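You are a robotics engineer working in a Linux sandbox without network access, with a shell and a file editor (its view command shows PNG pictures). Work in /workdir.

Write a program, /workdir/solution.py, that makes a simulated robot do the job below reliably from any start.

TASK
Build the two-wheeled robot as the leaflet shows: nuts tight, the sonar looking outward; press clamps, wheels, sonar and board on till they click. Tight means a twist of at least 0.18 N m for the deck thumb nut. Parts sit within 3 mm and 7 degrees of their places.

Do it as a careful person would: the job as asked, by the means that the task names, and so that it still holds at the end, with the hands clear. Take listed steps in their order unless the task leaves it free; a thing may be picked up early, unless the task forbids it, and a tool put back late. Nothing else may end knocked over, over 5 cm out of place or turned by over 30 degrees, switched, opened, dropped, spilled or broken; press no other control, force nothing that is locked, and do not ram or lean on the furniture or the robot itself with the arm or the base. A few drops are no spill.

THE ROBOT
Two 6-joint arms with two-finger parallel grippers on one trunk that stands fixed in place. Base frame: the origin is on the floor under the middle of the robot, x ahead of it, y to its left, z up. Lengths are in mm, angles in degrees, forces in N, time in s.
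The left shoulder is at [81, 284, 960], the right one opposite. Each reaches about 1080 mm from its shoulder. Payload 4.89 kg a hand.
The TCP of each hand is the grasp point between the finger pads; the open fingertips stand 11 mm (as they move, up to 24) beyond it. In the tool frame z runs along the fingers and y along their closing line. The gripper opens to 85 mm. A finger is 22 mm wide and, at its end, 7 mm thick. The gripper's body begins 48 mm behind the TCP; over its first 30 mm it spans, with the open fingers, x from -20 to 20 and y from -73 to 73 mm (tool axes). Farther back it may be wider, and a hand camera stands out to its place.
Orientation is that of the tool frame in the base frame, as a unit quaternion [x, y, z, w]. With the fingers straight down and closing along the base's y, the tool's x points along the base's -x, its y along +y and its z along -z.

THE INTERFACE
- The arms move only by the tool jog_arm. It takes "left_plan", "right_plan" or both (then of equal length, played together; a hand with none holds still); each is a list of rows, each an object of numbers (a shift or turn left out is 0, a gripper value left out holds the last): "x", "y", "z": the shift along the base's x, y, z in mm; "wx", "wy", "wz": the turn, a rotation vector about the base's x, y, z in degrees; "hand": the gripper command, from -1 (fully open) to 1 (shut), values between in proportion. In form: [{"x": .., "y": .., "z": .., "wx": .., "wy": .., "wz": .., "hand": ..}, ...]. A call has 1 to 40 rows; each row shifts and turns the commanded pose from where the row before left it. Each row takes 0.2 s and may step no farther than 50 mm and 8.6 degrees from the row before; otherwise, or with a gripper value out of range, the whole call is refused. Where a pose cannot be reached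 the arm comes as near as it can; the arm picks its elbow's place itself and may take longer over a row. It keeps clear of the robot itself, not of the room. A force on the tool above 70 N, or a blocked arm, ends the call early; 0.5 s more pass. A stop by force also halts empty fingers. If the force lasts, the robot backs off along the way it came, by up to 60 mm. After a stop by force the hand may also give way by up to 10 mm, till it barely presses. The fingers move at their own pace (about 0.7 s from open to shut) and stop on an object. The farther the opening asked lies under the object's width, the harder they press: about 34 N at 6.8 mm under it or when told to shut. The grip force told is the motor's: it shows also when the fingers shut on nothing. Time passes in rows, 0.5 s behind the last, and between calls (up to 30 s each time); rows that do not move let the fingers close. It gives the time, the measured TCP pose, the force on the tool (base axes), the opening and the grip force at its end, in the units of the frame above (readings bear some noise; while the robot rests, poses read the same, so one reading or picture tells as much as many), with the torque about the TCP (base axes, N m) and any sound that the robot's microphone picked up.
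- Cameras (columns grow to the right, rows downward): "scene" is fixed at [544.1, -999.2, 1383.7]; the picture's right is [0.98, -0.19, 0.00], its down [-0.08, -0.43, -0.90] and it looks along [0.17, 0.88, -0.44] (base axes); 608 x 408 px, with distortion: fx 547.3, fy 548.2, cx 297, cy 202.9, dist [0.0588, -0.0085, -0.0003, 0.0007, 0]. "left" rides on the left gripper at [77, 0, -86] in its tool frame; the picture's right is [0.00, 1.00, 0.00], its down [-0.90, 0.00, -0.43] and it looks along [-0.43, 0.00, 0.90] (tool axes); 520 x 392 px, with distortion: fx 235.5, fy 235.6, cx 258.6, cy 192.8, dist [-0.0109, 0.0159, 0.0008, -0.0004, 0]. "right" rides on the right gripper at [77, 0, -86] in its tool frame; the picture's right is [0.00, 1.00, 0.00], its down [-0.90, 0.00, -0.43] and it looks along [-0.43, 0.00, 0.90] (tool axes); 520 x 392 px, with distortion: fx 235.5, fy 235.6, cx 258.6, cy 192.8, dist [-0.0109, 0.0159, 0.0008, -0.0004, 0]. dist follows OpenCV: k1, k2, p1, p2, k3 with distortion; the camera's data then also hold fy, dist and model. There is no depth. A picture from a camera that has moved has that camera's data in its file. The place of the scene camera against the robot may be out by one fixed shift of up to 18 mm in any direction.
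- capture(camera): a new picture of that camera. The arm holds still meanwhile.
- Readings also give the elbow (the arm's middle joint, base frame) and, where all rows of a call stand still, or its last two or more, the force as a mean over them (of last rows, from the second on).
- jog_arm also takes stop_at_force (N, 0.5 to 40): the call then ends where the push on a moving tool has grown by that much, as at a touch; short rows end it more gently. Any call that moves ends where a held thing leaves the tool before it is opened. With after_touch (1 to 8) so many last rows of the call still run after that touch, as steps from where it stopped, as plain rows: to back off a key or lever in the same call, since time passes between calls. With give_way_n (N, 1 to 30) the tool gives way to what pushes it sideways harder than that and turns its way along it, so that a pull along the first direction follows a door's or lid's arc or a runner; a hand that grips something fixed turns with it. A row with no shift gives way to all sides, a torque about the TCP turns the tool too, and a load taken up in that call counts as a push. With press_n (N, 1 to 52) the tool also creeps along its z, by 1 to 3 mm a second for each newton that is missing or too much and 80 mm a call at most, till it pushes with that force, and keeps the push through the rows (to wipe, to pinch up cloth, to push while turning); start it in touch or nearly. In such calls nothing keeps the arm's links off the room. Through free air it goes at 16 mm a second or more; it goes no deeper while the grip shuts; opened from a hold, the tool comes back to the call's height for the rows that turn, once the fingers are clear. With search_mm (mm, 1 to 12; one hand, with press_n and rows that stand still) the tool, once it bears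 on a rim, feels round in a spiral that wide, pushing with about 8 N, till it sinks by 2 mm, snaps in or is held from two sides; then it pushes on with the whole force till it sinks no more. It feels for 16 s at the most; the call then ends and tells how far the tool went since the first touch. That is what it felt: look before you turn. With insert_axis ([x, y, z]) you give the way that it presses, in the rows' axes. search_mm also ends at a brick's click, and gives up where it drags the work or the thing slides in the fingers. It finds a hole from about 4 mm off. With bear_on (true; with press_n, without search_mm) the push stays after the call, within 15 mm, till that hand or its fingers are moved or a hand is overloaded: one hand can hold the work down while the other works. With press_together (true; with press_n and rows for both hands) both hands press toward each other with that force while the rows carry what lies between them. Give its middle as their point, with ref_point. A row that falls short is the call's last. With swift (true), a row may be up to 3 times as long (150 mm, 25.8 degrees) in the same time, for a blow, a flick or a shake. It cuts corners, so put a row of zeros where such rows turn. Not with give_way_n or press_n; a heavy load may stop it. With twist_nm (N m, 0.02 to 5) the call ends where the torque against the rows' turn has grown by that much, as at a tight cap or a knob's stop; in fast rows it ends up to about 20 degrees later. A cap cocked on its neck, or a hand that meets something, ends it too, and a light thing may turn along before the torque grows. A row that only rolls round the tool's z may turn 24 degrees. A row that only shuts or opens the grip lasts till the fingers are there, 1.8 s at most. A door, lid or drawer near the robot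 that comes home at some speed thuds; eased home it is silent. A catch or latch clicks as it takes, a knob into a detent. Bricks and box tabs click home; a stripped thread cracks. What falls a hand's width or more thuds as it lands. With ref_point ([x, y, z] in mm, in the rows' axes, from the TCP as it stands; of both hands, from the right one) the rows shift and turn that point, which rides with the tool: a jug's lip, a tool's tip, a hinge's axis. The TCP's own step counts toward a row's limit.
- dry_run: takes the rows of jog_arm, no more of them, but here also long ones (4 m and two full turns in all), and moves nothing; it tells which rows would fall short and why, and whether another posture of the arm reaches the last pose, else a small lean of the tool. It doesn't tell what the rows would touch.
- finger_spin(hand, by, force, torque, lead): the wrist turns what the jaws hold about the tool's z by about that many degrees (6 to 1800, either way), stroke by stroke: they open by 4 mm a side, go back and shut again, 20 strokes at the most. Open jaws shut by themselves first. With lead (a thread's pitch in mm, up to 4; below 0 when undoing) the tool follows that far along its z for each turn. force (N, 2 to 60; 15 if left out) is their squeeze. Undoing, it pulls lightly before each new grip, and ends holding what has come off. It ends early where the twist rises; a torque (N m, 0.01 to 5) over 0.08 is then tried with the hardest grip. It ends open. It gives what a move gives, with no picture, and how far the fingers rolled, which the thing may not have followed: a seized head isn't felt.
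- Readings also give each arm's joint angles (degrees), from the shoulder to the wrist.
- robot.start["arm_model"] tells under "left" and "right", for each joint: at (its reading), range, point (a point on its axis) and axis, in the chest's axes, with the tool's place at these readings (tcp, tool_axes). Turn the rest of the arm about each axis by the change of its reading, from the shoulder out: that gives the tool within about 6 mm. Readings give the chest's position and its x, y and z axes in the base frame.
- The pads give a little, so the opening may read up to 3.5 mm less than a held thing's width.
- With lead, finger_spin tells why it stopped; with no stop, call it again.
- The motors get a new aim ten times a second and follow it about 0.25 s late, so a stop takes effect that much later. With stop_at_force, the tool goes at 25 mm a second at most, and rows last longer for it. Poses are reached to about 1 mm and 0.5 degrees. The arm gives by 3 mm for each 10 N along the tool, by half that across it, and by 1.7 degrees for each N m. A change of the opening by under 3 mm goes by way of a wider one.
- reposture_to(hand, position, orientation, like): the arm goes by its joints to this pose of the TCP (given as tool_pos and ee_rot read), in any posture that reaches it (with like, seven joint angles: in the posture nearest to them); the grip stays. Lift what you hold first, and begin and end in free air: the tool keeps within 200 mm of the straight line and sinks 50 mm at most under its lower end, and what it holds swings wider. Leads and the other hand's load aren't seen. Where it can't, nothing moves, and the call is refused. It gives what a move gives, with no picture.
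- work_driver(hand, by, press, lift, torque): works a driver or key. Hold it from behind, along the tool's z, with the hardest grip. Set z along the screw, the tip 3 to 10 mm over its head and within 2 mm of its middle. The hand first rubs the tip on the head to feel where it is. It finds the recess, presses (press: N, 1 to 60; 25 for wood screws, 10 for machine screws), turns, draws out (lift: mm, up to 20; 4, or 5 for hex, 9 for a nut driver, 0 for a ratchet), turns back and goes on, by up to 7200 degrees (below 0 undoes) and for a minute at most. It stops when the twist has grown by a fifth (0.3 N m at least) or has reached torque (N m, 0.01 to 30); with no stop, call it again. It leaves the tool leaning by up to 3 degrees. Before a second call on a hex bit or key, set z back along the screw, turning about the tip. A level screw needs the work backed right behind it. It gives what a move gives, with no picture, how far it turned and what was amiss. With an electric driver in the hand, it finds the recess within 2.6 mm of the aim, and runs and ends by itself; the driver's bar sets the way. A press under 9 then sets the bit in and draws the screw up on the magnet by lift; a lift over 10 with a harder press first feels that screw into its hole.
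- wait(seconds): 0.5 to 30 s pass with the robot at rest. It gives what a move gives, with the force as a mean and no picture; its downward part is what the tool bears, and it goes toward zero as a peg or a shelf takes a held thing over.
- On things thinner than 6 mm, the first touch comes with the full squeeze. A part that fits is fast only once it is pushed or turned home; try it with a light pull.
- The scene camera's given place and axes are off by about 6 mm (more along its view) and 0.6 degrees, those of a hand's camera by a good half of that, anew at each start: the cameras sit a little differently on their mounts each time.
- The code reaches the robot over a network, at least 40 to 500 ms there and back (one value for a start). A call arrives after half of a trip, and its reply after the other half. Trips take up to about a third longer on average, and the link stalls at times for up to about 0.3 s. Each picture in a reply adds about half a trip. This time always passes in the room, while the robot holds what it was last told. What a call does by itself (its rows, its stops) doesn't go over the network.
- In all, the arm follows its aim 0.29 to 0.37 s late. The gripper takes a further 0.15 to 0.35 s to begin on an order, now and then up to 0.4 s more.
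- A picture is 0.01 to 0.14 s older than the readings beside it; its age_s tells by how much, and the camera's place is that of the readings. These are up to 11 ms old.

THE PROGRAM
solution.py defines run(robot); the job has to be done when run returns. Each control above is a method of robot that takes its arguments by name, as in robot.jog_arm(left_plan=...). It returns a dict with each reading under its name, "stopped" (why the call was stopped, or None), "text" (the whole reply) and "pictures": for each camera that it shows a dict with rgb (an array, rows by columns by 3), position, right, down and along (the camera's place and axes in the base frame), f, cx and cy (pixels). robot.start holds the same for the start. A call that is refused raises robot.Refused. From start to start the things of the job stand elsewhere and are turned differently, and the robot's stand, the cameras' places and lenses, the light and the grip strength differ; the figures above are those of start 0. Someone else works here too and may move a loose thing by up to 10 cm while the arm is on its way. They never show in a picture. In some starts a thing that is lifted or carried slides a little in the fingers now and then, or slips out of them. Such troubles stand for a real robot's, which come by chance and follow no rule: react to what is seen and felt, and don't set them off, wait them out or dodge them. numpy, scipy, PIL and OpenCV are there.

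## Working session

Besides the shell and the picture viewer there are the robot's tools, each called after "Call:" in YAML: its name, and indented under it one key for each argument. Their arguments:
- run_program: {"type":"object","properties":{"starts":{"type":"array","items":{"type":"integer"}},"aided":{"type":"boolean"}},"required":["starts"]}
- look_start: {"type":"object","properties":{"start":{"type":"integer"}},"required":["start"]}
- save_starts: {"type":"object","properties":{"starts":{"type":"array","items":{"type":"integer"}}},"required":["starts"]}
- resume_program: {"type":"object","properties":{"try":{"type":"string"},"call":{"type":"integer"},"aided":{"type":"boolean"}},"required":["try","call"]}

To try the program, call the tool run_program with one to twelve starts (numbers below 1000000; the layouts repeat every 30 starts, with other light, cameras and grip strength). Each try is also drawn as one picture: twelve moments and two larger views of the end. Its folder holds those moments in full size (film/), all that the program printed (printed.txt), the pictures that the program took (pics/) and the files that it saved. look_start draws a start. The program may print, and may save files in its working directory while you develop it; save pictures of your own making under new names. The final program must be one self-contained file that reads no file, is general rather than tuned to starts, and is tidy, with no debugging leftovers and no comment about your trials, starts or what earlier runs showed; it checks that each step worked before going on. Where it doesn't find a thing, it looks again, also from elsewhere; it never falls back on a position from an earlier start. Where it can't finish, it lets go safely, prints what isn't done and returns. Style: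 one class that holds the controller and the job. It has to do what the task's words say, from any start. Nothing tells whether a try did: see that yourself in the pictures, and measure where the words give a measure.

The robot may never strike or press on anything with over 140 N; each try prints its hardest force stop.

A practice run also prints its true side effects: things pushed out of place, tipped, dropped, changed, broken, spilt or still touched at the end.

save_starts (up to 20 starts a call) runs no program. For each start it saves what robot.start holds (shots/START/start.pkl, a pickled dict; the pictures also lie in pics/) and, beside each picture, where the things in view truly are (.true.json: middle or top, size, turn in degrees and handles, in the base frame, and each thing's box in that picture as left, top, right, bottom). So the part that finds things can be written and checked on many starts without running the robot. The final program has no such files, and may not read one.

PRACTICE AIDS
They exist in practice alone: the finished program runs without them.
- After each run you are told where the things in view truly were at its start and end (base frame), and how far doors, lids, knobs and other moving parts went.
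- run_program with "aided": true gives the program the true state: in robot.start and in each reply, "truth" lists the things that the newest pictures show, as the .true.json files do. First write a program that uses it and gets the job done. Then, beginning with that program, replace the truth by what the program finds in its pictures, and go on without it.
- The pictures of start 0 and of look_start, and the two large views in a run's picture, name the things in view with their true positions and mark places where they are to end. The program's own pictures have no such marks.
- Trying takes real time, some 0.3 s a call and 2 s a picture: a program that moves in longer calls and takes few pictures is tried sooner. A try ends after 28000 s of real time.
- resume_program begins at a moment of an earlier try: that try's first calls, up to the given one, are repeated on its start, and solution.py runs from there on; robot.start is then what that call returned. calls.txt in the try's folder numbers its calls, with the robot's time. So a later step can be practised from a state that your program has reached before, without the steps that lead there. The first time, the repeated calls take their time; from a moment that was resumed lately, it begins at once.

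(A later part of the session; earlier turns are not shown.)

View /tmp/m.png

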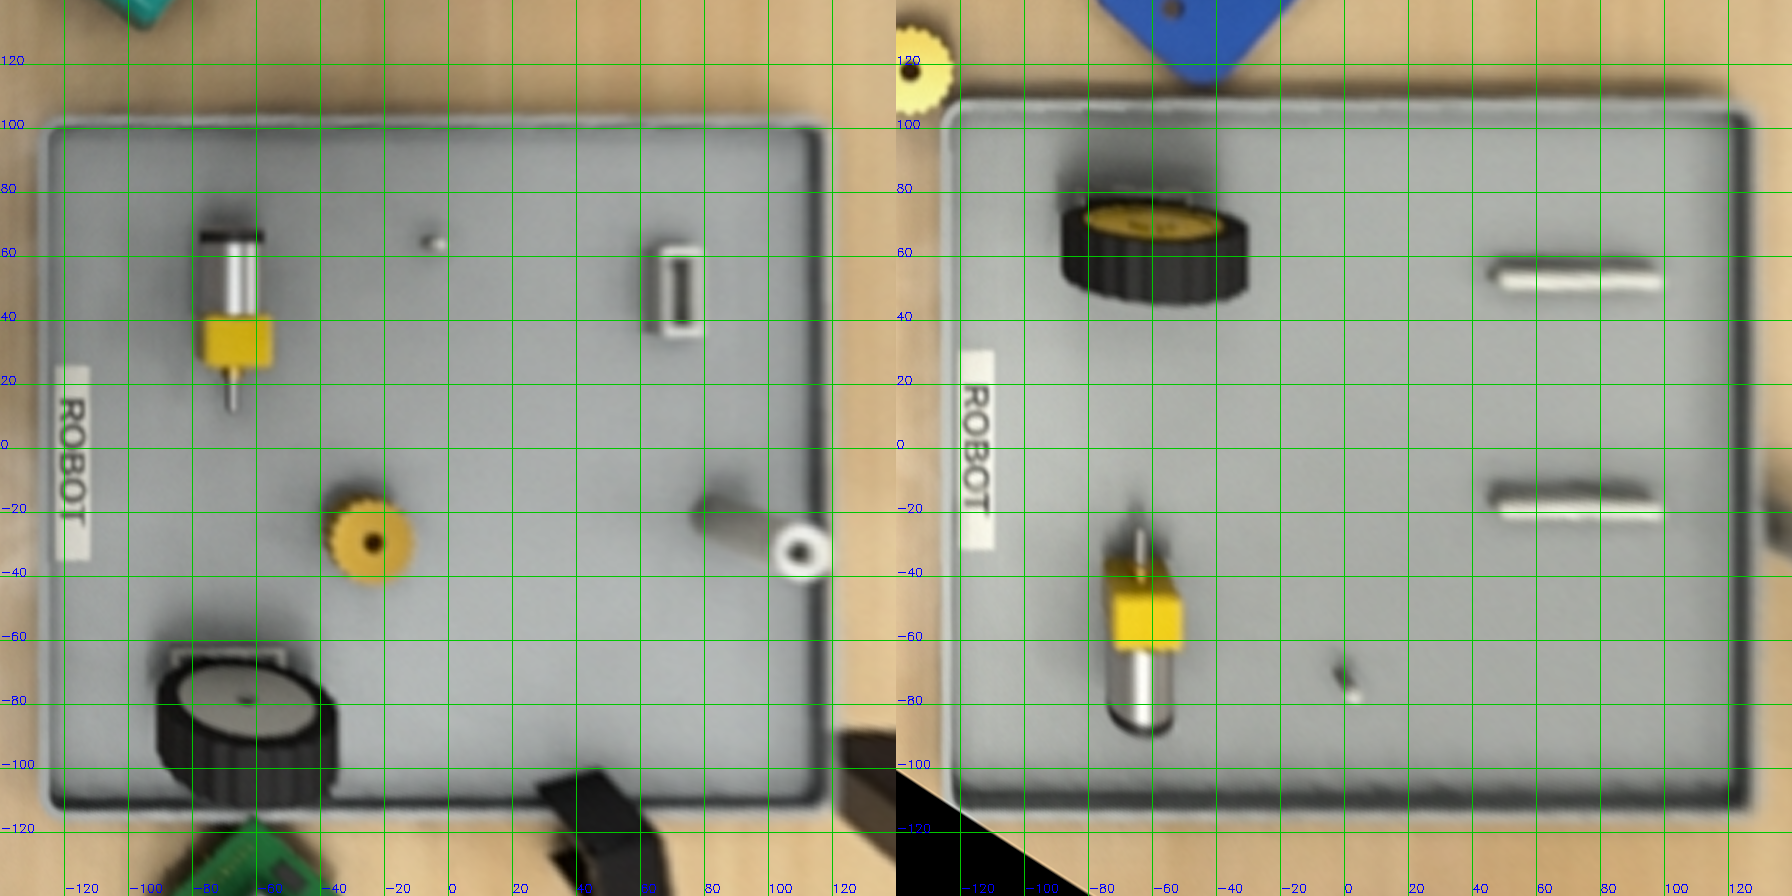

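```bash
cd /workdir; ls; ls dev runs; cat dev/base.py; cat dev/vis0.py
```

```text
dev
pics
runs
shots
solution.py
start0
dev:
base.py
geo.py
meas.pkl
measure.py
mont.py
sharp.py
tab.py
vis0.py

runs:
002_start1
004_start1
005_start4
007_start271
008_start271
009_start1020
009_start1021
009_start1022
009_start1023
009_start1024
009_start1025
009_start1026
009_start1027
009_start1028
009_start1029
import numpy as np, cv2, pickle
from scipy.spatial.transform import Rotation as Rot

DOWN = np.array([[-1., 0, 0], [0, 1, 0], [0, 0, -1]])
def rz(a): return Rot.from_euler('z', a, degrees=True).as_matrix()
def ry(a): return Rot.from_euler('y', a, degrees=True).as_matrix()
def rx(a): return Rot.from_euler('x', a, degrees=True).as_matrix()
CAM = np.array([77., 0, -86]); ALONG = np.array([-0.4309, 0, 0.9024])

class Dev:
    def __init__(s, robot):
        s.r = robot; s.last = robot.start; s.st = dict(robot.start); s.n = 0
    def upd(s, r):
        s.last = r; s.st.update(r); return r
    def pos(s, h): return np.array(s.st[h + '_tool_pos'], float)
    def rot(s, h): return Rot.from_quat(s.st[h + '_ee_rot']).as_matrix()
    def rows(s, p0, R0, p, R, step=45, ang=8, hand=None):
        d = np.array(p, float) - p0; w = np.degrees(Rot.from_matrix(R @ R0.T).as_rotvec())
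        n = int(max(1, np.ceil(np.linalg.norm(d) / step), np.ceil(np.linalg.norm(w) / ang)))
        row = dict(zip(('x', 'y', 'z', 'wx', 'wy', 'wz'), map(float, np.r_[d, w] / n)))
        if hand is not None: row['hand'] = hand
        return [dict(row) for _ in range(n)]
    def go(s, h, p=None, R=None, hand=None, step=45, ang=8, **kw):
        p = s.pos(h) if p is None else p; R = s.rot(h) if R is None else R
        rows = s.rows(s.pos(h), s.rot(h), p, R, step, ang, hand)
        for i in range(0, len(rows), 40):
            r = s.upd(s.r.jog_arm(**{h + '_plan': rows[i:i + 40]}, **kw))
            if r['stopped']: print('STOP', r['stopped']); break
        return r
    def show(s, h, tag=''):
        e = Rot.from_matrix(s.rot(h) @ DOWN.T).as_euler('xyz', degrees=True)
        print(tag, 't', s.st['t'], h, s.pos(h), np.round(e, 1), 'F', s.st[h + '_ft_force'], 'T', s.st[h + '_wrist_torque'], 'w', s.st[h + '_width'], s.st[h + '_finger_force'], s.last.get('stopped'))
    def snap(s, cam, name):
        r = s.r.capture(camera=cam); p = r['pictures'][cam]
        cv2.imwrite(name + '.png', np.ascontiguousarray(p['rgb'][:, :, ::-1]))
        d = {k: (np.array(v).tolist()) for k, v in p.items() if k != 'rgb'}
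        if cam != 'scene': d['tcp'] = s.pos(cam).tolist(); d['R'] = s.rot(cam).tolist()
        if 'truth' in r: d['truth'] = r['truth']
        import json; json.dump(d, open(name + '.json', 'w'))
        return r
    def look(s, h, target, R, dist):
        cam = np.array(target, float) - R @ ALONG * dist
        return s.go(h, cam - R @ CAM, R)
    def yawtilt(s, h):
        R = s.rot(h); y = R[:, 1]
        yaw = np.degrees(np.arctan2(-y[0], y[1]))
        z = rz(-yaw) @ R[:, 2]
        return yaw, np.degrees(np.arctan2(z[0], -z[2]))
    def fly(s, h, p, yaw, tilt=0, hand=None, **kw):
        y0, t0 = s.yawtilt(h); p0 = s.pos(h); p = np.array(p, float)
        n = int(max(1, np.ceil(np.linalg.norm(p - p0) / 45), np.ceil(np.hypot(yaw - y0, tilt - t0) / 8)))
        rows = []; P, R = p0, s.rot(h)
        for i in range(1, n + 1):
            a = i / n; P1 = p0 + a * (p - p0); R1 = ori(y0 + a * (yaw - y0), t0 + a * (tilt - t0))
            rows += s.rows(P, R, P1, R1, 49, 8.5, hand); P, R = P1, R1
        for i in range(0, len(rows), 40):
            r = s.upd(s.r.jog_arm(**{h + '_plan': rows[i:i + 40]}, **kw))
            if r['stopped']: print('STOP', r['stopped']); break
        return r
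    def view(s, h, target, yaw, tilt, dist):
        R = ori(yaw, tilt)
        return s.fly(h, np.array(target, float) - R @ ALONG * dist - R @ CAM, yaw, tilt)
def ori(yaw, tilt=0): return rz(yaw) @ ry(-tilt) @ DOWN
"""first fitter, used for measuring the shapes"""
import numpy as np, cv2, json
from scipy.spatial import ConvexHull
from scipy.spatial.transform import Rotation as Rot
def rz(a): return Rot.from_euler('z', a, degrees=True).as_matrix()
def unit(v): return v/np.maximum(np.linalg.norm(v,axis=-1,keepdims=True),1e-9)
def pose(p=(0,0,0),R=np.eye(3)):
    T=np.eye(4);T[:3,:3]=R;T[:3,3]=p;return T
def move(T,P): return P@T[:3,:3].T+T[:3,3]
def twist(v): return pose(v[:3],Rot.from_rotvec(np.radians(v[3:6])).as_matrix())
def rect(x0,x1,y0,y1,r=0):
    if not r: return np.array([[x0,y0],[x1,y0],[x1,y1],[x0,y1]],float)
    a=np.radians(np.linspace(0,90,7))
    return np.vstack([np.c_[cx+r*np.cos(a+k*np.pi/2),cy+r*np.sin(a+k*np.pi/2)] for k,(cx,cy) in enumerate(((x1-r,y1-r),(x0+r,y1-r),(x0+r,y0+r),(x1-r,y0+r)))])
def circle(r,x=0,y=0,n=32):
    a=np.arange(n)*2*np.pi/n; return np.c_[x+r*np.cos(a),y+r*np.sin(a)]
def lift(o,z,axis=2): return np.roll(np.c_[o,np.full(len(o),z)],(axis+1)%3,axis=1)
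def prism(o,z0,z1,axis=2): return np.vstack([lift(o,z0,axis),lift(o,z1,axis)])
def box(x0,x1,y0,y1,z0,z1): return prism(rect(x0,x1,y0,y1),z0,z1)
def solid_edges(V):
    h=ConvexHull(V); E=[]
    for i,(s,nb) in enumerate(zip(h.simplices,h.neighbors)):
        for k,j in enumerate(nb):
            if j>i and h.equations[i,:3]@h.equations[j,:3]<0.9999:
                a,b=np.delete(s,k); E.append((V[a],V[b],h.equations[i,:3],h.equations[j,:3]))
    return np.unique(h.equations.round(5),axis=0),E
class Shape:
    def __init__(s,solids,marks=(),step=1.0):
        s.planes=[];P=[];T=[];N1=[];N2=[];K=[]
        def add(a,b,n1,n2,k):
            n=max(1,int(round(np.linalg.norm(b-a)/step)))
            for t in (np.arange(n)+.5)/n: P.append(a+t*(b-a));T.append(unit(b-a));N1.append(n1);N2.append(n2);K.append(k)
        for k,V in enumerate(solids):
            pl,E=solid_edges(V); s.planes.append(pl)
            for e in E: add(*e,k)
        for k,(L,n) in enumerate(marks):
            n=np.array(n,float)
            for a,b in zip(L,np.roll(L,-1,0)): add(a,b,n,n,100+k)
        s.P,s.T,s.N1,s.N2,s.K=map(np.array,(P,T,N1,N2,K))
        s.crease=((s.N1*s.N2).sum(1)<0.8)|(s.K>=100)
    def hidden(s,P,eye):
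        D=eye-P; out=np.zeros(len(P),bool)
        for pl in s.planes:
            a=P@pl[:,:3].T+pl[:,3]+0.05; b=D@pl[:,:3].T
            t=-a/np.where(abs(b)<1e-9,1e-9,b)
            lo=np.where(b<0,t,0).max(1); hi=np.where(b>=0,t,1).min(1)
            out|=np.maximum(lo,0)<hi
        return out
    def visible(s,eye):
        D=unit(eye-s.P); f1=(D*s.N1).sum(1); f2=(D*s.N2).sum(1)
        sil=f1*f2<0
        i=np.where(sil|(s.crease&(f1>0)&(f2>0)))[0]
        i=i[~s.hidden(s.P[i],eye)]
        return i,sil[i]
class View:
    def __init__(s,f):
        c=json.load(open(f+'.json')); s.c=c; s.name=f
        s.rgb=cv2.imread(f+'.png')[:,:,::-1].copy()
        U,_,V=np.linalg.svd(np.c_[c['right'],c['down'],c['along']]); s.T0=pose(c['position'],U@V); s.T=s.T0
        s.F=cv2.GaussianBlur(cv2.cvtColor(s.rgb.astype(np.float32)/255,cv2.COLOR_RGB2Lab),(0,0),0.6)
    def proj(s,P):
        Q=(P-s.T[:3,3])@s.T[:3,:3]; x=Q[:,0]/Q[:,2];y=Q[:,1]/Q[:,2]; c=s.c
        k1,k2,p1,p2,k3=c['dist']; r2=x*x+y*y; g=1+k1*r2+k2*r2**2
        return np.c_[c['f']*(x*g+2*p1*x*y+p2*(r2+2*x*x))+c['cx'],c['fy']*(y*g+p1*(r2+2*y*y)+2*p2*x*y)+c['cy']]
    def ray(s,uv):
        c=s.c;K=np.array([[c['f'],0,c['cx']],[0,c['fy'],c['cy']],[0,0,1]])
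        n=cv2.undistortPoints(np.array(uv,float).reshape(-1,1,2),K,np.array(c['dist'],float)).reshape(-1,2)
        return unit(np.c_[n,np.ones(len(n))]@s.T[:3,:3].T)
    def edges(s,uv,n,sig):
        o=np.arange(-np.ceil(2.5*sig+1),np.ceil(2.5*sig+1)+.1,.5); t=np.c_[-n[:,1],n[:,0]]
        prof=0
        for k in (-1,0,1):
            m=(uv[:,None]+o[None,:,None]*n[:,None]+k*t[:,None]).astype(np.float32)
            prof=prof+cv2.remap(s.F,m[...,0],m[...,1],cv2.INTER_CUBIC,borderMode=cv2.BORDER_REPLICATE)/3
        g=np.linalg.norm(prof[:,2:]-prof[:,:-2],axis=2); o=o[1:-1]
        pk=(g[:,1:-1]>=g[:,2:])&(g[:,1:-1]>g[:,:-2])
        sc=pk*g[:,1:-1]*np.exp(-o[1:-1]**2/2/sig**2); j=sc.argmax(1)+1; r=np.arange(len(uv))
        a,b,c=g[r,j-1],g[r,j],g[r,j+1]
        d=o[j]+0.25*(a-c)/np.minimum(a-2*b+c,-1e-6)
        return np.clip(d,-9,9),np.where(sc.max(1)>0,b,0)
def overlay(v,items,sc=4,crop=None):
    im=cv2.resize(v.rgb[:,:,::-1],None,fx=sc,fy=sc,interpolation=cv2.INTER_CUBIC); U=[]
    for sh,T in items:
        i,sil=sh.visible(move(np.linalg.inv(T),v.T[:3,3])); uv=v.proj(move(T,sh.P[i])); U.append(uv)
        for p,q in zip((uv+.5)*sc-.5,sil): cv2.circle(im,(int(round(p[0])),int(round(p[1]))),1,(0,255,0) if q else (255,255,0),-1)
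    if crop:
        c=(np.vstack(U).min(0)+np.vstack(U).max(0))/2
        im=cv2.getRectSubPix(im,(crop[0]*sc,crop[1]*sc),(int(c[0]*sc),int(c[1]*sc)))
    return im
def grid(ims,cols):
    ims=list(ims)+[np.zeros_like(ims[0])]*(-len(ims)%cols)
    return np.vstack([np.hstack(ims[i:i+cols]) for i in range(0,len(ims),cols)])
def tri(obs):
    A=np.zeros((3,3));b=np.zeros(3)
    for v,uv in obs:
        r=v.ray(uv)[0]; M=np.eye(3)-np.outer(r,r); A+=M;b+=M@v.T[:3,3]
    return np.linalg.solve(A,b)
```

```bash
cd /workdir; cat dev/measure.py; cat solution.py; cat dev/tab.py; cat dev/mont.py
```

```text
import sys;sys.path.insert(0,'dev')
from vis0 import *
def bundle(objs,views,cal,free_cal=True,sigs=(3,3,2,2,1.5,1,1,1),verbose=True):
    """objs: dict name -> dict(T, build, prm, free, views, dof)"""
    for sig in sigs:
        for v in views.values(): v.T=v.T0@twist(cal)
        cols=6; off={}
        for k,o in objs.items(): off[k]=cols; cols+=6+len(o['free'])
        J=[];r=[];W=[]
        for k,o in objs.items():
            sh=o['build'](**o['prm']); o['sh']=sh
            alt=[]
            for p in o['free']:
                q=dict(o['prm']); q[p]+=1e-3; s2=o['build'](**q); alt.append(s2)
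            from scipy.spatial import cKDTree
            dP=[(s2.P[cKDTree(s2.P).query(sh.P)[1]]-sh.P)/1e-3 for s2 in alt]
            dP=[np.where(np.linalg.norm(d,axis=1,keepdims=True)<5,d,0) for d in dP]
            for vn in o['views']:
                v=views[vn]; T=o['T']; i,sil=sh.visible(move(np.linalg.inv(T),v.T[:3,3]))
                P=sh.P[i]; uv=v.proj(move(T,P)); t=v.proj(move(T,P+.1*sh.T[i]))-uv; ln=np.linalg.norm(t,axis=1); t=unit(t); n=np.c_[t[:,1],-t[:,0]]
                ok=(uv[:,1]<228+np.maximum(0,70-abs(uv[:,0]-259))*3)&(uv[:,1]>3)&(uv[:,0]>3)&(uv[:,0]<516)
                d,g=v.edges(uv,n,sig)
                Jk=np.zeros((len(i),cols))
                for a in range(6):
                    e=np.eye(6)[a]*.01
                    Jk[:,off[k]+a]=((v.proj(move(T@twist(e),P))-uv)*n).sum(1)/.01
                    T1=v.T; v.T=v.T0@twist(cal+e); Jk[:,a]=((v.proj(move(T,P))-uv)*n).sum(1)/.01; v.T=T1
                for a,q in enumerate(dP): Jk[:,off[k]+6+a]=((v.proj(move(T,P+.01*q[i]))-uv)*n).sum(1)/.01
                J.append(Jk);r.append(d);W.append(ok*np.minimum(1,g/12)**2*np.minimum(1,ln*10/1.5))
        J=np.vstack(J);r=np.concatenate(r);W=np.concatenate(W); x=np.zeros(cols)
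        lam=np.full(cols,1e-2); lam[:6]=1e-2 if free_cal else 1e9
        for k,o in objs.items():
            for a in range(6):
                if a not in o['dof']: lam[off[k]+a]=1e9
            lam[off[k]+6:off[k]+6+len(o['free'])]=.5
        for it in range(6):
            w=W/(1+((r-J@x)/(.4*sig))**2)
            x=np.linalg.solve(J.T@(J*w[:,None])+np.diag(lam),J.T@(w*r))
        cal=cal+x[:6]
        for k,o in objs.items():
            o['T']=o['T']@twist(x[off[k]:off[k]+6])
            for a,p in enumerate(o['free']): o['prm'][p]+=x[off[k]+6+a]
        res=np.sqrt((w*(r-J@x)**2).sum()/w.sum())
    for v in views.values(): v.T=v.T0@twist(cal)
    if verbose:
        print('cal',cal.round(2),'rms',round(res,3))
        for k,o in objs.items(): print(k,o['T'][:3,3].round(2),Rot.from_matrix(o['T'][:3,:3]).as_euler('xyz',degrees=True).round(2),{p:round(float(q),2) for p,q in o['prm'].items()})
    return cal
UP=(0,0,1)
def chassis(zt=10,th=4,L=79,W=49,rc=16,sx=66,sl=7,sw=14,sh=12,sil=4,siw=11,s1=36,s2=-64,sr=3,sz=59,ch=9,cw=13.5,ce=49,cy0=37,cm=15,bx=-35,bl=18,bw=28,bh=4,ax=47,ay=-28):
    S=[prism(rect(-L,L,-W,W,rc),zt-th,zt),box(sx-sl,sx+sl,-sw,sw,zt,zt+sh),prism(circle(sr,s1,0,16),zt,sz),prism(circle(sr,s2,0,16),zt,sz)]
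    for s in (-1,1):
        S+=[box(-cw,cw,s*(ce-2.5),s*ce,zt,zt+ch)]
        for q in (-1,1): S+=[box(q*(cw-2.5),q*cw,s*cy0,s*ce,zt,zt+ch)]
        S+=[box(s*(cw-2.5),s*cw,-cm,cm,zt,zt+ch)]
        S+=[box(bx-bl,bx+bl,s*(bw-2.5),s*bw,zt,zt+bh),box(bx+s*(bl-2.5),bx+s*bl,-bw,bw,zt,zt+bh)]
    arrow=np.array([[0,0],[-11,8],[-11,3],[-20,3],[-20,-3],[-11,-3],[-11,-8]])+[ax,ay]
    return Shape(S,[(lift(arrow,zt),UP),(lift(rect(sx-sil,sx+sil,-siw,siw),zt+sh),UP)])
def deck(L=64,W=27,rc=12,th=4,hx=50,hr=3.5,sl=22,sy=16,sw=3,sz=12):
    return Shape([prism(rect(-L,L,-W,W,rc),0,th)]+[box(-sl,sl,s*sy-sw,s*sy+sw,th,sz) for s in (-1,1)],[(lift(circle(hr,s*hx,0,16),th),UP) for s in (-1,1)])
def sonar(W=23,L=10,z0=11,z1=14,pl=23,pw=10,p0=8,p1=14,er=8,ey=12):
    return Shape([box(-L,L,-W,W,z0,z1),box(L,pl,-pw,pw,p0,p1)]+[prism(circle(er,0,s*ey,24),0,z0) for s in (-1,1)])
def motor(g=10,g0=-1,g1=15,cr=10,c0=-28,br=3,b1=18.5,sr=2,s1=28.5,zc=10):
    return Shape([box(g0,g1,-g,g,zc-g,zc+g),prism(circle(cr,0,zc),c0,g0,0),prism(circle(br,0,zc,16),g1,b1,0),prism(circle(sr,0,zc,16),b1,s1,0)])
def wheel(r=25.5,t=8,zc=26,hr=19,br=3):
    return Shape([prism(circle(r,0,zc,48),-t,t,0)],[(lift(circle(hr,0,zc),s*t,0),(s,0,0)) for s in (-1,1)]+[(lift(circle(br,0,zc,16),t,0),(1,0,0))])
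def clamp(a=11,b=14,h=29,t=3,l=2.5):
    return Shape([box(-a,a,-b,b,h-t,h)]+[box(-a,a,s*b,s*(b-l),0,h-t) for s in (-1,1)])
def board(a=21,b=25,z0=8,z1=10,sa=9,sb=12.5,h=19):
    return Shape([box(-a,a,-b,b,z0,z1),box(-sa,sa,-sb,sb,z1,h)])
def nut(r=12.6,h=14,hr=3): return Shape([prism(circle(r),0,h)],[(lift(circle(hr,n=16),h),UP)])
def pillar(r=8,h=32,hr=3.5): return Shape([prism(circle(r),0,h)],[(lift(circle(hr,n=16),h),UP)])
import inspect,glob,pickle
def obj(f,p,yaw,free=None,dof=(0,1,5),**kw):
    prm={k:float(v.default) for k,v in inspect.signature(f).parameters.items()}; prm.update(kw)
    return dict(T=pose(p,rz(yaw)),build=f,prm=prm,free=list(prm) if free is None else free,dof=dof,views=sorted(k for k in V if k.rstrip('0123456789')==f.__name__))
if __name__=='__main__':
    V={f.split('/')[-1][:-4]:View(f[:-4]) for f in glob.glob('runs/007_start271/*.png') if 'film' not in f and 'batt' not in f}
    O={'chassis':obj(chassis,(729,-118,740),180,['zt']),'deck':obj(deck,(563,-44,740),138,[])}
    cal=bundle(O,V,np.zeros(6),sigs=(4,4,3,3,2,2,1.5,1))
    O={'chassis':obj(chassis,O['chassis']['T'][:3,3],180,zt=O['chassis']['prm']['zt']),'deck':obj(deck,(563,-44,740),138),
       'sonar':obj(sonar,(527,-318,740),0),'motor':obj(motor,(625,-258,744),-87),'wheel':obj(wheel,(625,-375,744),90),'clamp':obj(clamp,(700,-375,744),130),
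       'board':obj(board,(923,-387,740),-6),'nut':obj(nut,(739,-437,740),0,dof=(0,1)),'pillar':obj(pillar,(588,-461,740),0,dof=(0,1))}
    cal=bundle(O,V,cal,sigs=(2,2,1.5,1.5,1,1,1))
    pickle.dump((cal,{k:(o['T'],o['prm']) for k,o in O.items()}),open('dev/meas.pkl','wb'))
    o=O['chassis']; cv2.imwrite('/tmp/m.png',grid([overlay(V[f'chassis{i}'],[(o['sh'],o['T'])],3,(310,230)) for i in (0,3,5,9)],2))
    cv2.imwrite('/tmp/m2.png',grid([overlay(V[k+str(i)],[(O[k]['sh'],O[k]['T'])],4,(120,100)) for k,ii in (('sonar',(1,5,6,8)),('motor',(0,4)),('wheel',(0,5)),('clamp',(0,5)),('board',(1,3)),('nut',(2,)),('pillar',(1,)),('deck',(0,4))) for i in ii],4))
import numpy as np, cv2, pickle
from scipy.spatial.transform import Rotation as Rot

DOWN = np.array([[-1., 0, 0], [0, 1, 0], [0, 0, -1]])
def rz(a): return Rot.from_euler('z', a, degrees=True).as_matrix()
def ry(a): return Rot.from_euler('y', a, degrees=True).as_matrix()
def rx(a): return Rot.from_euler('x', a, degrees=True).as_matrix()
CAM = np.array([77., 0, -86]); ALONG = np.array([-0.4309, 0, 0.9024])

class Dev:
    def __init__(s, robot):
        s.r = robot; s.last = robot.start; s.st = dict(robot.start); s.n = 0
    def upd(s, r):
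        s.last = r; s.st.update(r); return r
    def pos(s, h): return np.array(s.st[h + '_tool_pos'], float)
    def rot(s, h): return Rot.from_quat(s.st[h + '_ee_rot']).as_matrix()
    def rows(s, p0, R0, p, R, step=45, ang=8, hand=None):
        d = np.array(p, float) - p0; w = np.degrees(Rot.from_matrix(R @ R0.T).as_rotvec())
        n = int(max(1, np.ceil(np.linalg.norm(d) / step), np.ceil(np.linalg.norm(w) / ang)))
        row = dict(zip(('x', 'y', 'z', 'wx', 'wy', 'wz'), map(float, np.r_[d, w] / n)))
        if hand is not None: row['hand'] = hand
        return [dict(row) for _ in range(n)]
    def go(s, h, p=None, R=None, hand=None, step=45, ang=8, **kw):
        p = s.pos(h) if p is None else p; R = s.rot(h) if R is None else R
        rows = s.rows(s.pos(h), s.rot(h), p, R, step, ang, hand)
        for i in range(0, len(rows), 40):
            r = s.upd(s.r.jog_arm(**{h + '_plan': rows[i:i + 40]}, **kw))
            if r['stopped']: print('STOP', r['stopped']); break
        return r
    def show(s, h, tag=''):
        e = Rot.from_matrix(s.rot(h) @ DOWN.T).as_euler('xyz', degrees=True)
        print(tag, 't', s.st['t'], h, s.pos(h), np.round(e, 1), 'F', s.st[h + '_ft_force'], 'T', s.st[h + '_wrist_torque'], 'w', s.st[h + '_width'], s.st[h + '_finger_force'], s.last.get('stopped'))
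    def snap(s, cam, name):
        r = s.r.capture(camera=cam); p = r['pictures'][cam]
        cv2.imwrite(name + '.png', np.ascontiguousarray(p['rgb'][:, :, ::-1]))
        d = {k: (np.array(v).tolist()) for k, v in p.items() if k != 'rgb'}
        if cam != 'scene': d['tcp'] = s.pos(cam).tolist(); d['R'] = s.rot(cam).tolist()
        if 'truth' in r: d['truth'] = r['truth']
        import json; json.dump(d, open(name + '.json', 'w'))
        return r
    def look(s, h, target, R, dist):
        cam = np.array(target, float) - R @ ALONG * dist
        return s.go(h, cam - R @ CAM, R)
    def yawtilt(s, h):
        R = s.rot(h); y = R[:, 1]
        yaw = np.degrees(np.arctan2(-y[0], y[1]))
        z = rz(-yaw) @ R[:, 2]
        return yaw, np.degrees(np.arctan2(z[0], -z[2]))
    def fly(s, h, p, yaw, tilt=0, hand=None, **kw):
        y0, t0 = s.yawtilt(h); p0 = s.pos(h); p = np.array(p, float)
        n = int(max(1, np.ceil(np.linalg.norm(p - p0) / 45), np.ceil(np.hypot(yaw - y0, tilt - t0) / 8)))
        rows = []; P, R = p0, s.rot(h)
        for i in range(1, n + 1):
            a = i / n; P1 = p0 + a * (p - p0); R1 = ori(y0 + a * (yaw - y0), t0 + a * (tilt - t0))
            rows += s.rows(P, R, P1, R1, 49, 8.5, hand); P, R = P1, R1
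        for i in range(0, len(rows), 40):
            r = s.upd(s.r.jog_arm(**{h + '_plan': rows[i:i + 40]}, **kw))
            if r['stopped']: print('STOP', r['stopped']); break
        return r
    def view(s, h, target, yaw, tilt, dist):
        R = ori(yaw, tilt)
        return s.fly(h, np.array(target, float) - R @ ALONG * dist - R @ CAM, yaw, tilt)
def ori(yaw, tilt=0): return rz(yaw) @ ry(-tilt) @ DOWN

def both(d, goals):
    plans = {}; st = {h: (d.pos(h), *d.yawtilt(h)) for h in goals}
    n = int(max(max(np.linalg.norm(np.array(g[0]) - st[h][0]) / 45, np.hypot(g[1] - st[h][1], g[2] - st[h][2]) / 8) for h, g in goals.items())) + 1
    for h, (p, yaw, tilt) in goals.items():
        p0, y0, t0 = st[h]; P, R = p0, d.rot(h); rows = []
        for i in range(1, n + 1):
            a = i / n; P1 = p0 + a * (np.array(p) - p0); R1 = ori(y0 + a * (yaw - y0), t0 + a * (tilt - t0))
            rows += d.rows(P, R, P1, R1, 49.9, 8.59); P, R = P1, R1
        plans[h + '_plan'] = rows + [{}]
    r = d.upd(d.r.jog_arm(**plans))
    for h, g in goals.items():
        if np.linalg.norm(d.pos(h) - g[0]) > 4: print('short', h, g, r['stopped'], d.pos(h))

def run(robot):
    d = Dev(robot)
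    for i, (l, r) in enumerate(((([560, 130, 950], 0, 0), ([560, -400, 950], 0, 0)), (([800, 130, 950], 0, 8), ([800, -400, 950], 0, 8)),
                                (([800, 380, 950], 0, 8), ([800, -140, 950], 0, 8)), (([560, 380, 950], 0, 0), ([560, -140, 950], 0, 0)))):
        both(d, {'left': l, 'right': r})
        d.snap('left', f'sl{i}'); d.snap('right', f'sr{i}')
    c = [t for t in robot.start['truth'] if 'chassis' in t['name']][0]['centre']
    for h, o, s in (('right', 'left', -1), ('left', 'right', 1)):
        both(d, {o: ([520, -s * 420, 950], 0, 0), h: ([620, s * 100, 950], 0, 0)})
        for i, (yaw, tilt, dx, dy) in enumerate(((-s * 95, 5, -10, 0), (0, 30, 20, 0), (s * 80, -5, -30, -s * 20))):
            both(d, {h: ([min(c[0] + dx, 800), c[1] + dy, 850], yaw, tilt)})
            d.snap(h, f'c{h[0]}{i}')
        both(d, {h: ([600, s * 250, 950], 0, 0)})
import json,pickle,sys
for s in range(30):
    d=pickle.load(open(f'shots/{s}/start.pkl','rb'))
    th={}
    for c in ('scene','left','right'):
        for t in json.load(open(f'shots/{s}/pics/000_{c}.true.json'))['things']:
            th[(t['name'],tuple(t['centre']))]=t
    print('==',s,d['left_tool_pos'],d['right_tool_pos'],d['chest position'],d['pictures']['scene']['position'])
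    print('  '+'; '.join(f"{t['name'].split()[-1]} {int(t['centre'][0])},{int(t['centre'][1])},{int(t['centre'][2])} y{int(t['yaw'])} t{t['tilt']}" for k,t in sorted(th.items())))
import sys,cv2,numpy as np
# usage: mont.py out cols scale files...
out,cols,sc=sys.argv[1],int(sys.argv[2]),float(sys.argv[3])
ims=[]
for f in sys.argv[4:]:
    crop=None
    if '@' in f:
        f,c=f.split('@'); crop=[int(v) for v in c.split(',')]
    im=cv2.imread(f)
    if crop: im=im[crop[1]:crop[3],crop[0]:crop[2]]
    im=cv2.resize(im,None,fx=sc,fy=sc,interpolation=cv2.INTER_CUBIC if sc>1 else cv2.INTER_AREA)
    cv2.putText(im,f[-28:],(3,12),0,0.4,(255,0,255),1)
    ims.append(im)
h=max(i.shape[0] for i in ims);w=max(i.shape[1] for i in ims)
rows=(len(ims)+cols-1)//cols
M=np.zeros((rows*h,cols*w,3),np.uint8)
for k,i in enumerate(ims):
    M[k//cols*h:k//cols*h+i.shape[0],k%cols*w:k%cols*w+i.shape[1]]=i
cv2.imwrite(out,M)
```

View /workdir/start0/pics/000_scene.png

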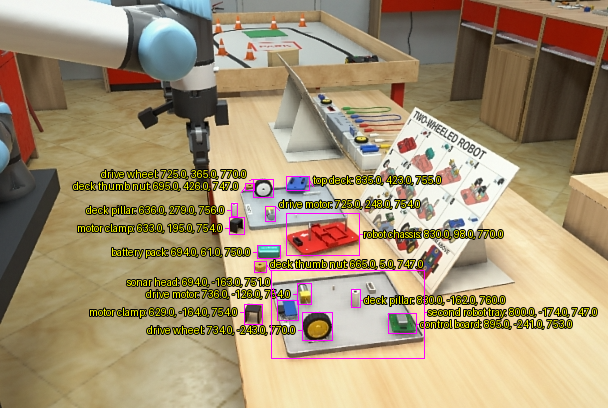

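```bash
cd /workdir; python dev/tab.py | sed -n 13,14p; python dev/mont.py /tmp/a.png 3 1 runs/009_start1026/sl[0-3].png runs/009_start1026/sr[0-3].png runs/009_start1026/cr1.png; python - <<E
import json
print(json.load(open('runs/009_start1026/cr1.json')))
E
```

```text
== 6 [542.9, 140.4, 1027.3] [607.1, -396.6, 1002.1] [-0.1, 0.0, 960.1] [  72.3 -740.4 1167. ]
  pack 675,117,754 y85 t0; board 814,-321,753 y12 t3; pillar 541,-432,756 y82 t0; pillar 697,186,760 y-112 t0; nut 529,64,747 y-144 t0; nut 632,-480,747 y-172 t0; motor 625,-258,754 y-88 t90; motor 625,98,754 y-93 t90; wheel 625,-375,770 y69 t90; wheel 625,215,770 y71 t90; clamp 547,-73,754 y-4 t0; clamp 810,-142,754 y-105 t0; chassis 664,-83,770 y90 t0; tray 690,-305,747 y-90 t0; head 568,-242,755 y-120 t84; deck 720,293,753 y6 t6
{'position': [575.2, -82.8, 886.4], 'right': [0.0046, 1.0, -0.0018], 'down': [0.5716, -0.0011, 0.8205], 'along': [0.8205, -0.0049, -0.5716], 'f': 235.5, 'cx': 258.6, 'cy': 192.8, 'fy': 235.6, 'dist': [-0.0109, 0.0159, 0.0008, -0.0004, 0.0], 'model': 'radial', 'age_s': 0.106, 'tcp': [683.9, -83.4, 850.1], 'R': [[-0.8690025284071036, 0.0043772423373274845, 0.49478828338146974], [0.003353887051157771, 0.9999900062960335, -0.002956137633291027], [-0.4947962783446429, -0.0009094270609516005, -0.8690085246294835]], 'truth': [{'name': 'robot chassis', 'centre': [664.0, -83.0, 770.0], 'size': [98.0, 158.0, 60.0], 'yaw': 90.0, 'tilt': 0, 'foot_top_z': [740.0, 800.0]}, {'name': 'drive motor', 'centre': [625.0, 98.0, 754.0], 'size': [20.0, 20.0, 57.0], 'yaw': -93.0, 'tilt': 90, 'foot_top_z': [744.0, 764.0]}, {'name': 'deck pillar', 'centre': [697.0, 186.0, 760.0], 'size': [16.0, 16.0, 32.0], 'yaw': -112.0, 'tilt': 0, 'foot_top_z': [744.0, 776.0]}, {'name': 'drive motor', 'centre': [625.0, -258.0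, 754.0], 'size': [20.0, 20.0, 57.0], 'yaw': -88.0, 'tilt': 90, 'foot_top_z': [744.0, 764.0]}, {'name': 'deck pillar', 'centre': [541.0, -432.0, 756.0], 'size': [16.0, 16.0, 32.0], 'yaw': 82.0, 'tilt': 0, 'foot_top_z': [740.0, 772.0]}, {'name': 'battery pack', 'centre': [675.0, 117.0, 754.0], 'size': [50.0, 30.0, 20.0], 'yaw': 85.0, 'tilt': 0, 'foot_top_z': [744.0, 764.0]}, {'name': 'top deck', 'centre': [720.0, 293.0, 753.0], 'size': [54.0, 128.0, 12.0], 'yaw': 6.0, 'tilt': 6, 'foot_top_z': [740.0, 766.0]}, {'name': 'motor clamp', 'centre': [810.0, -142.0, 754.0], 'size': [22.0, 28.0, 29.0], 'yaw': -105.0, 'tilt': 0, 'foot_top_z': [740.0, 769.0]}, {'name': 'motor clamp', 'centre': [547.0, -73.0, 754.0], 'size': [22.0, 28.0, 29.0], 'yaw': -4.0, 'tilt': 0, 'foot_top_z': [740.0, 769.0]}, {'name': 'drive wheel', 'centre': [625.0, 215.0, 770.0], 'size': [52.0, 52.0, 16.0], 'yaw': 71.0, 'tilt': 90, 'foot_top_z': [744.0, 796.0]}, {'name': 'drive wheel', 'centre': [625.0, -375.0, 770.0], 'size': [52.0, 52.0, 16.0], 'yaw': 69.0, 'tilt': 90, 'foot_top_z': [744.0, 796.0]}, {'name': 'deck thumb nut', 'centre': [529.0, 64.0, 747.0], 'size': [26.0, 26.0, 14.0], 'yaw': -144.0, 'tilt': 0, 'foot_top_z': [740.0, 754.0]}, {'name': 'deck thumb nut', 'centre': [632.0, -480.0, 747.0], 'size': [26.0, 26.0, 14.0], 'yaw': -172.0, 'tilt': 0, 'foot_top_z': [740.0, 754.0]}, {'name': 'control board', 'centre': [814.0, -321.0, 753.0], 'size': [42.0, 50.0, 19.0], 'yaw': 12.0, 'tilt': 3, 'foot_top_z': [742.0, 764.0]}, {'name': 'sonar head', 'centre': [568.0, -242.0, 755.0], 'size': [46.0, 14.0, 35.0], 'yaw': -120.0, 'tilt': 84, 'foot_top_z': [737.0, 772.0]}, {'name': 'second robot tray', 'centre': [690.0, -305.0, 747.0], 'size': [220.0, 250.0, 14.0], 'yaw': -90.0, 'tilt': 0, 'foot_top_z': [740.0, 754.0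]}]}
```

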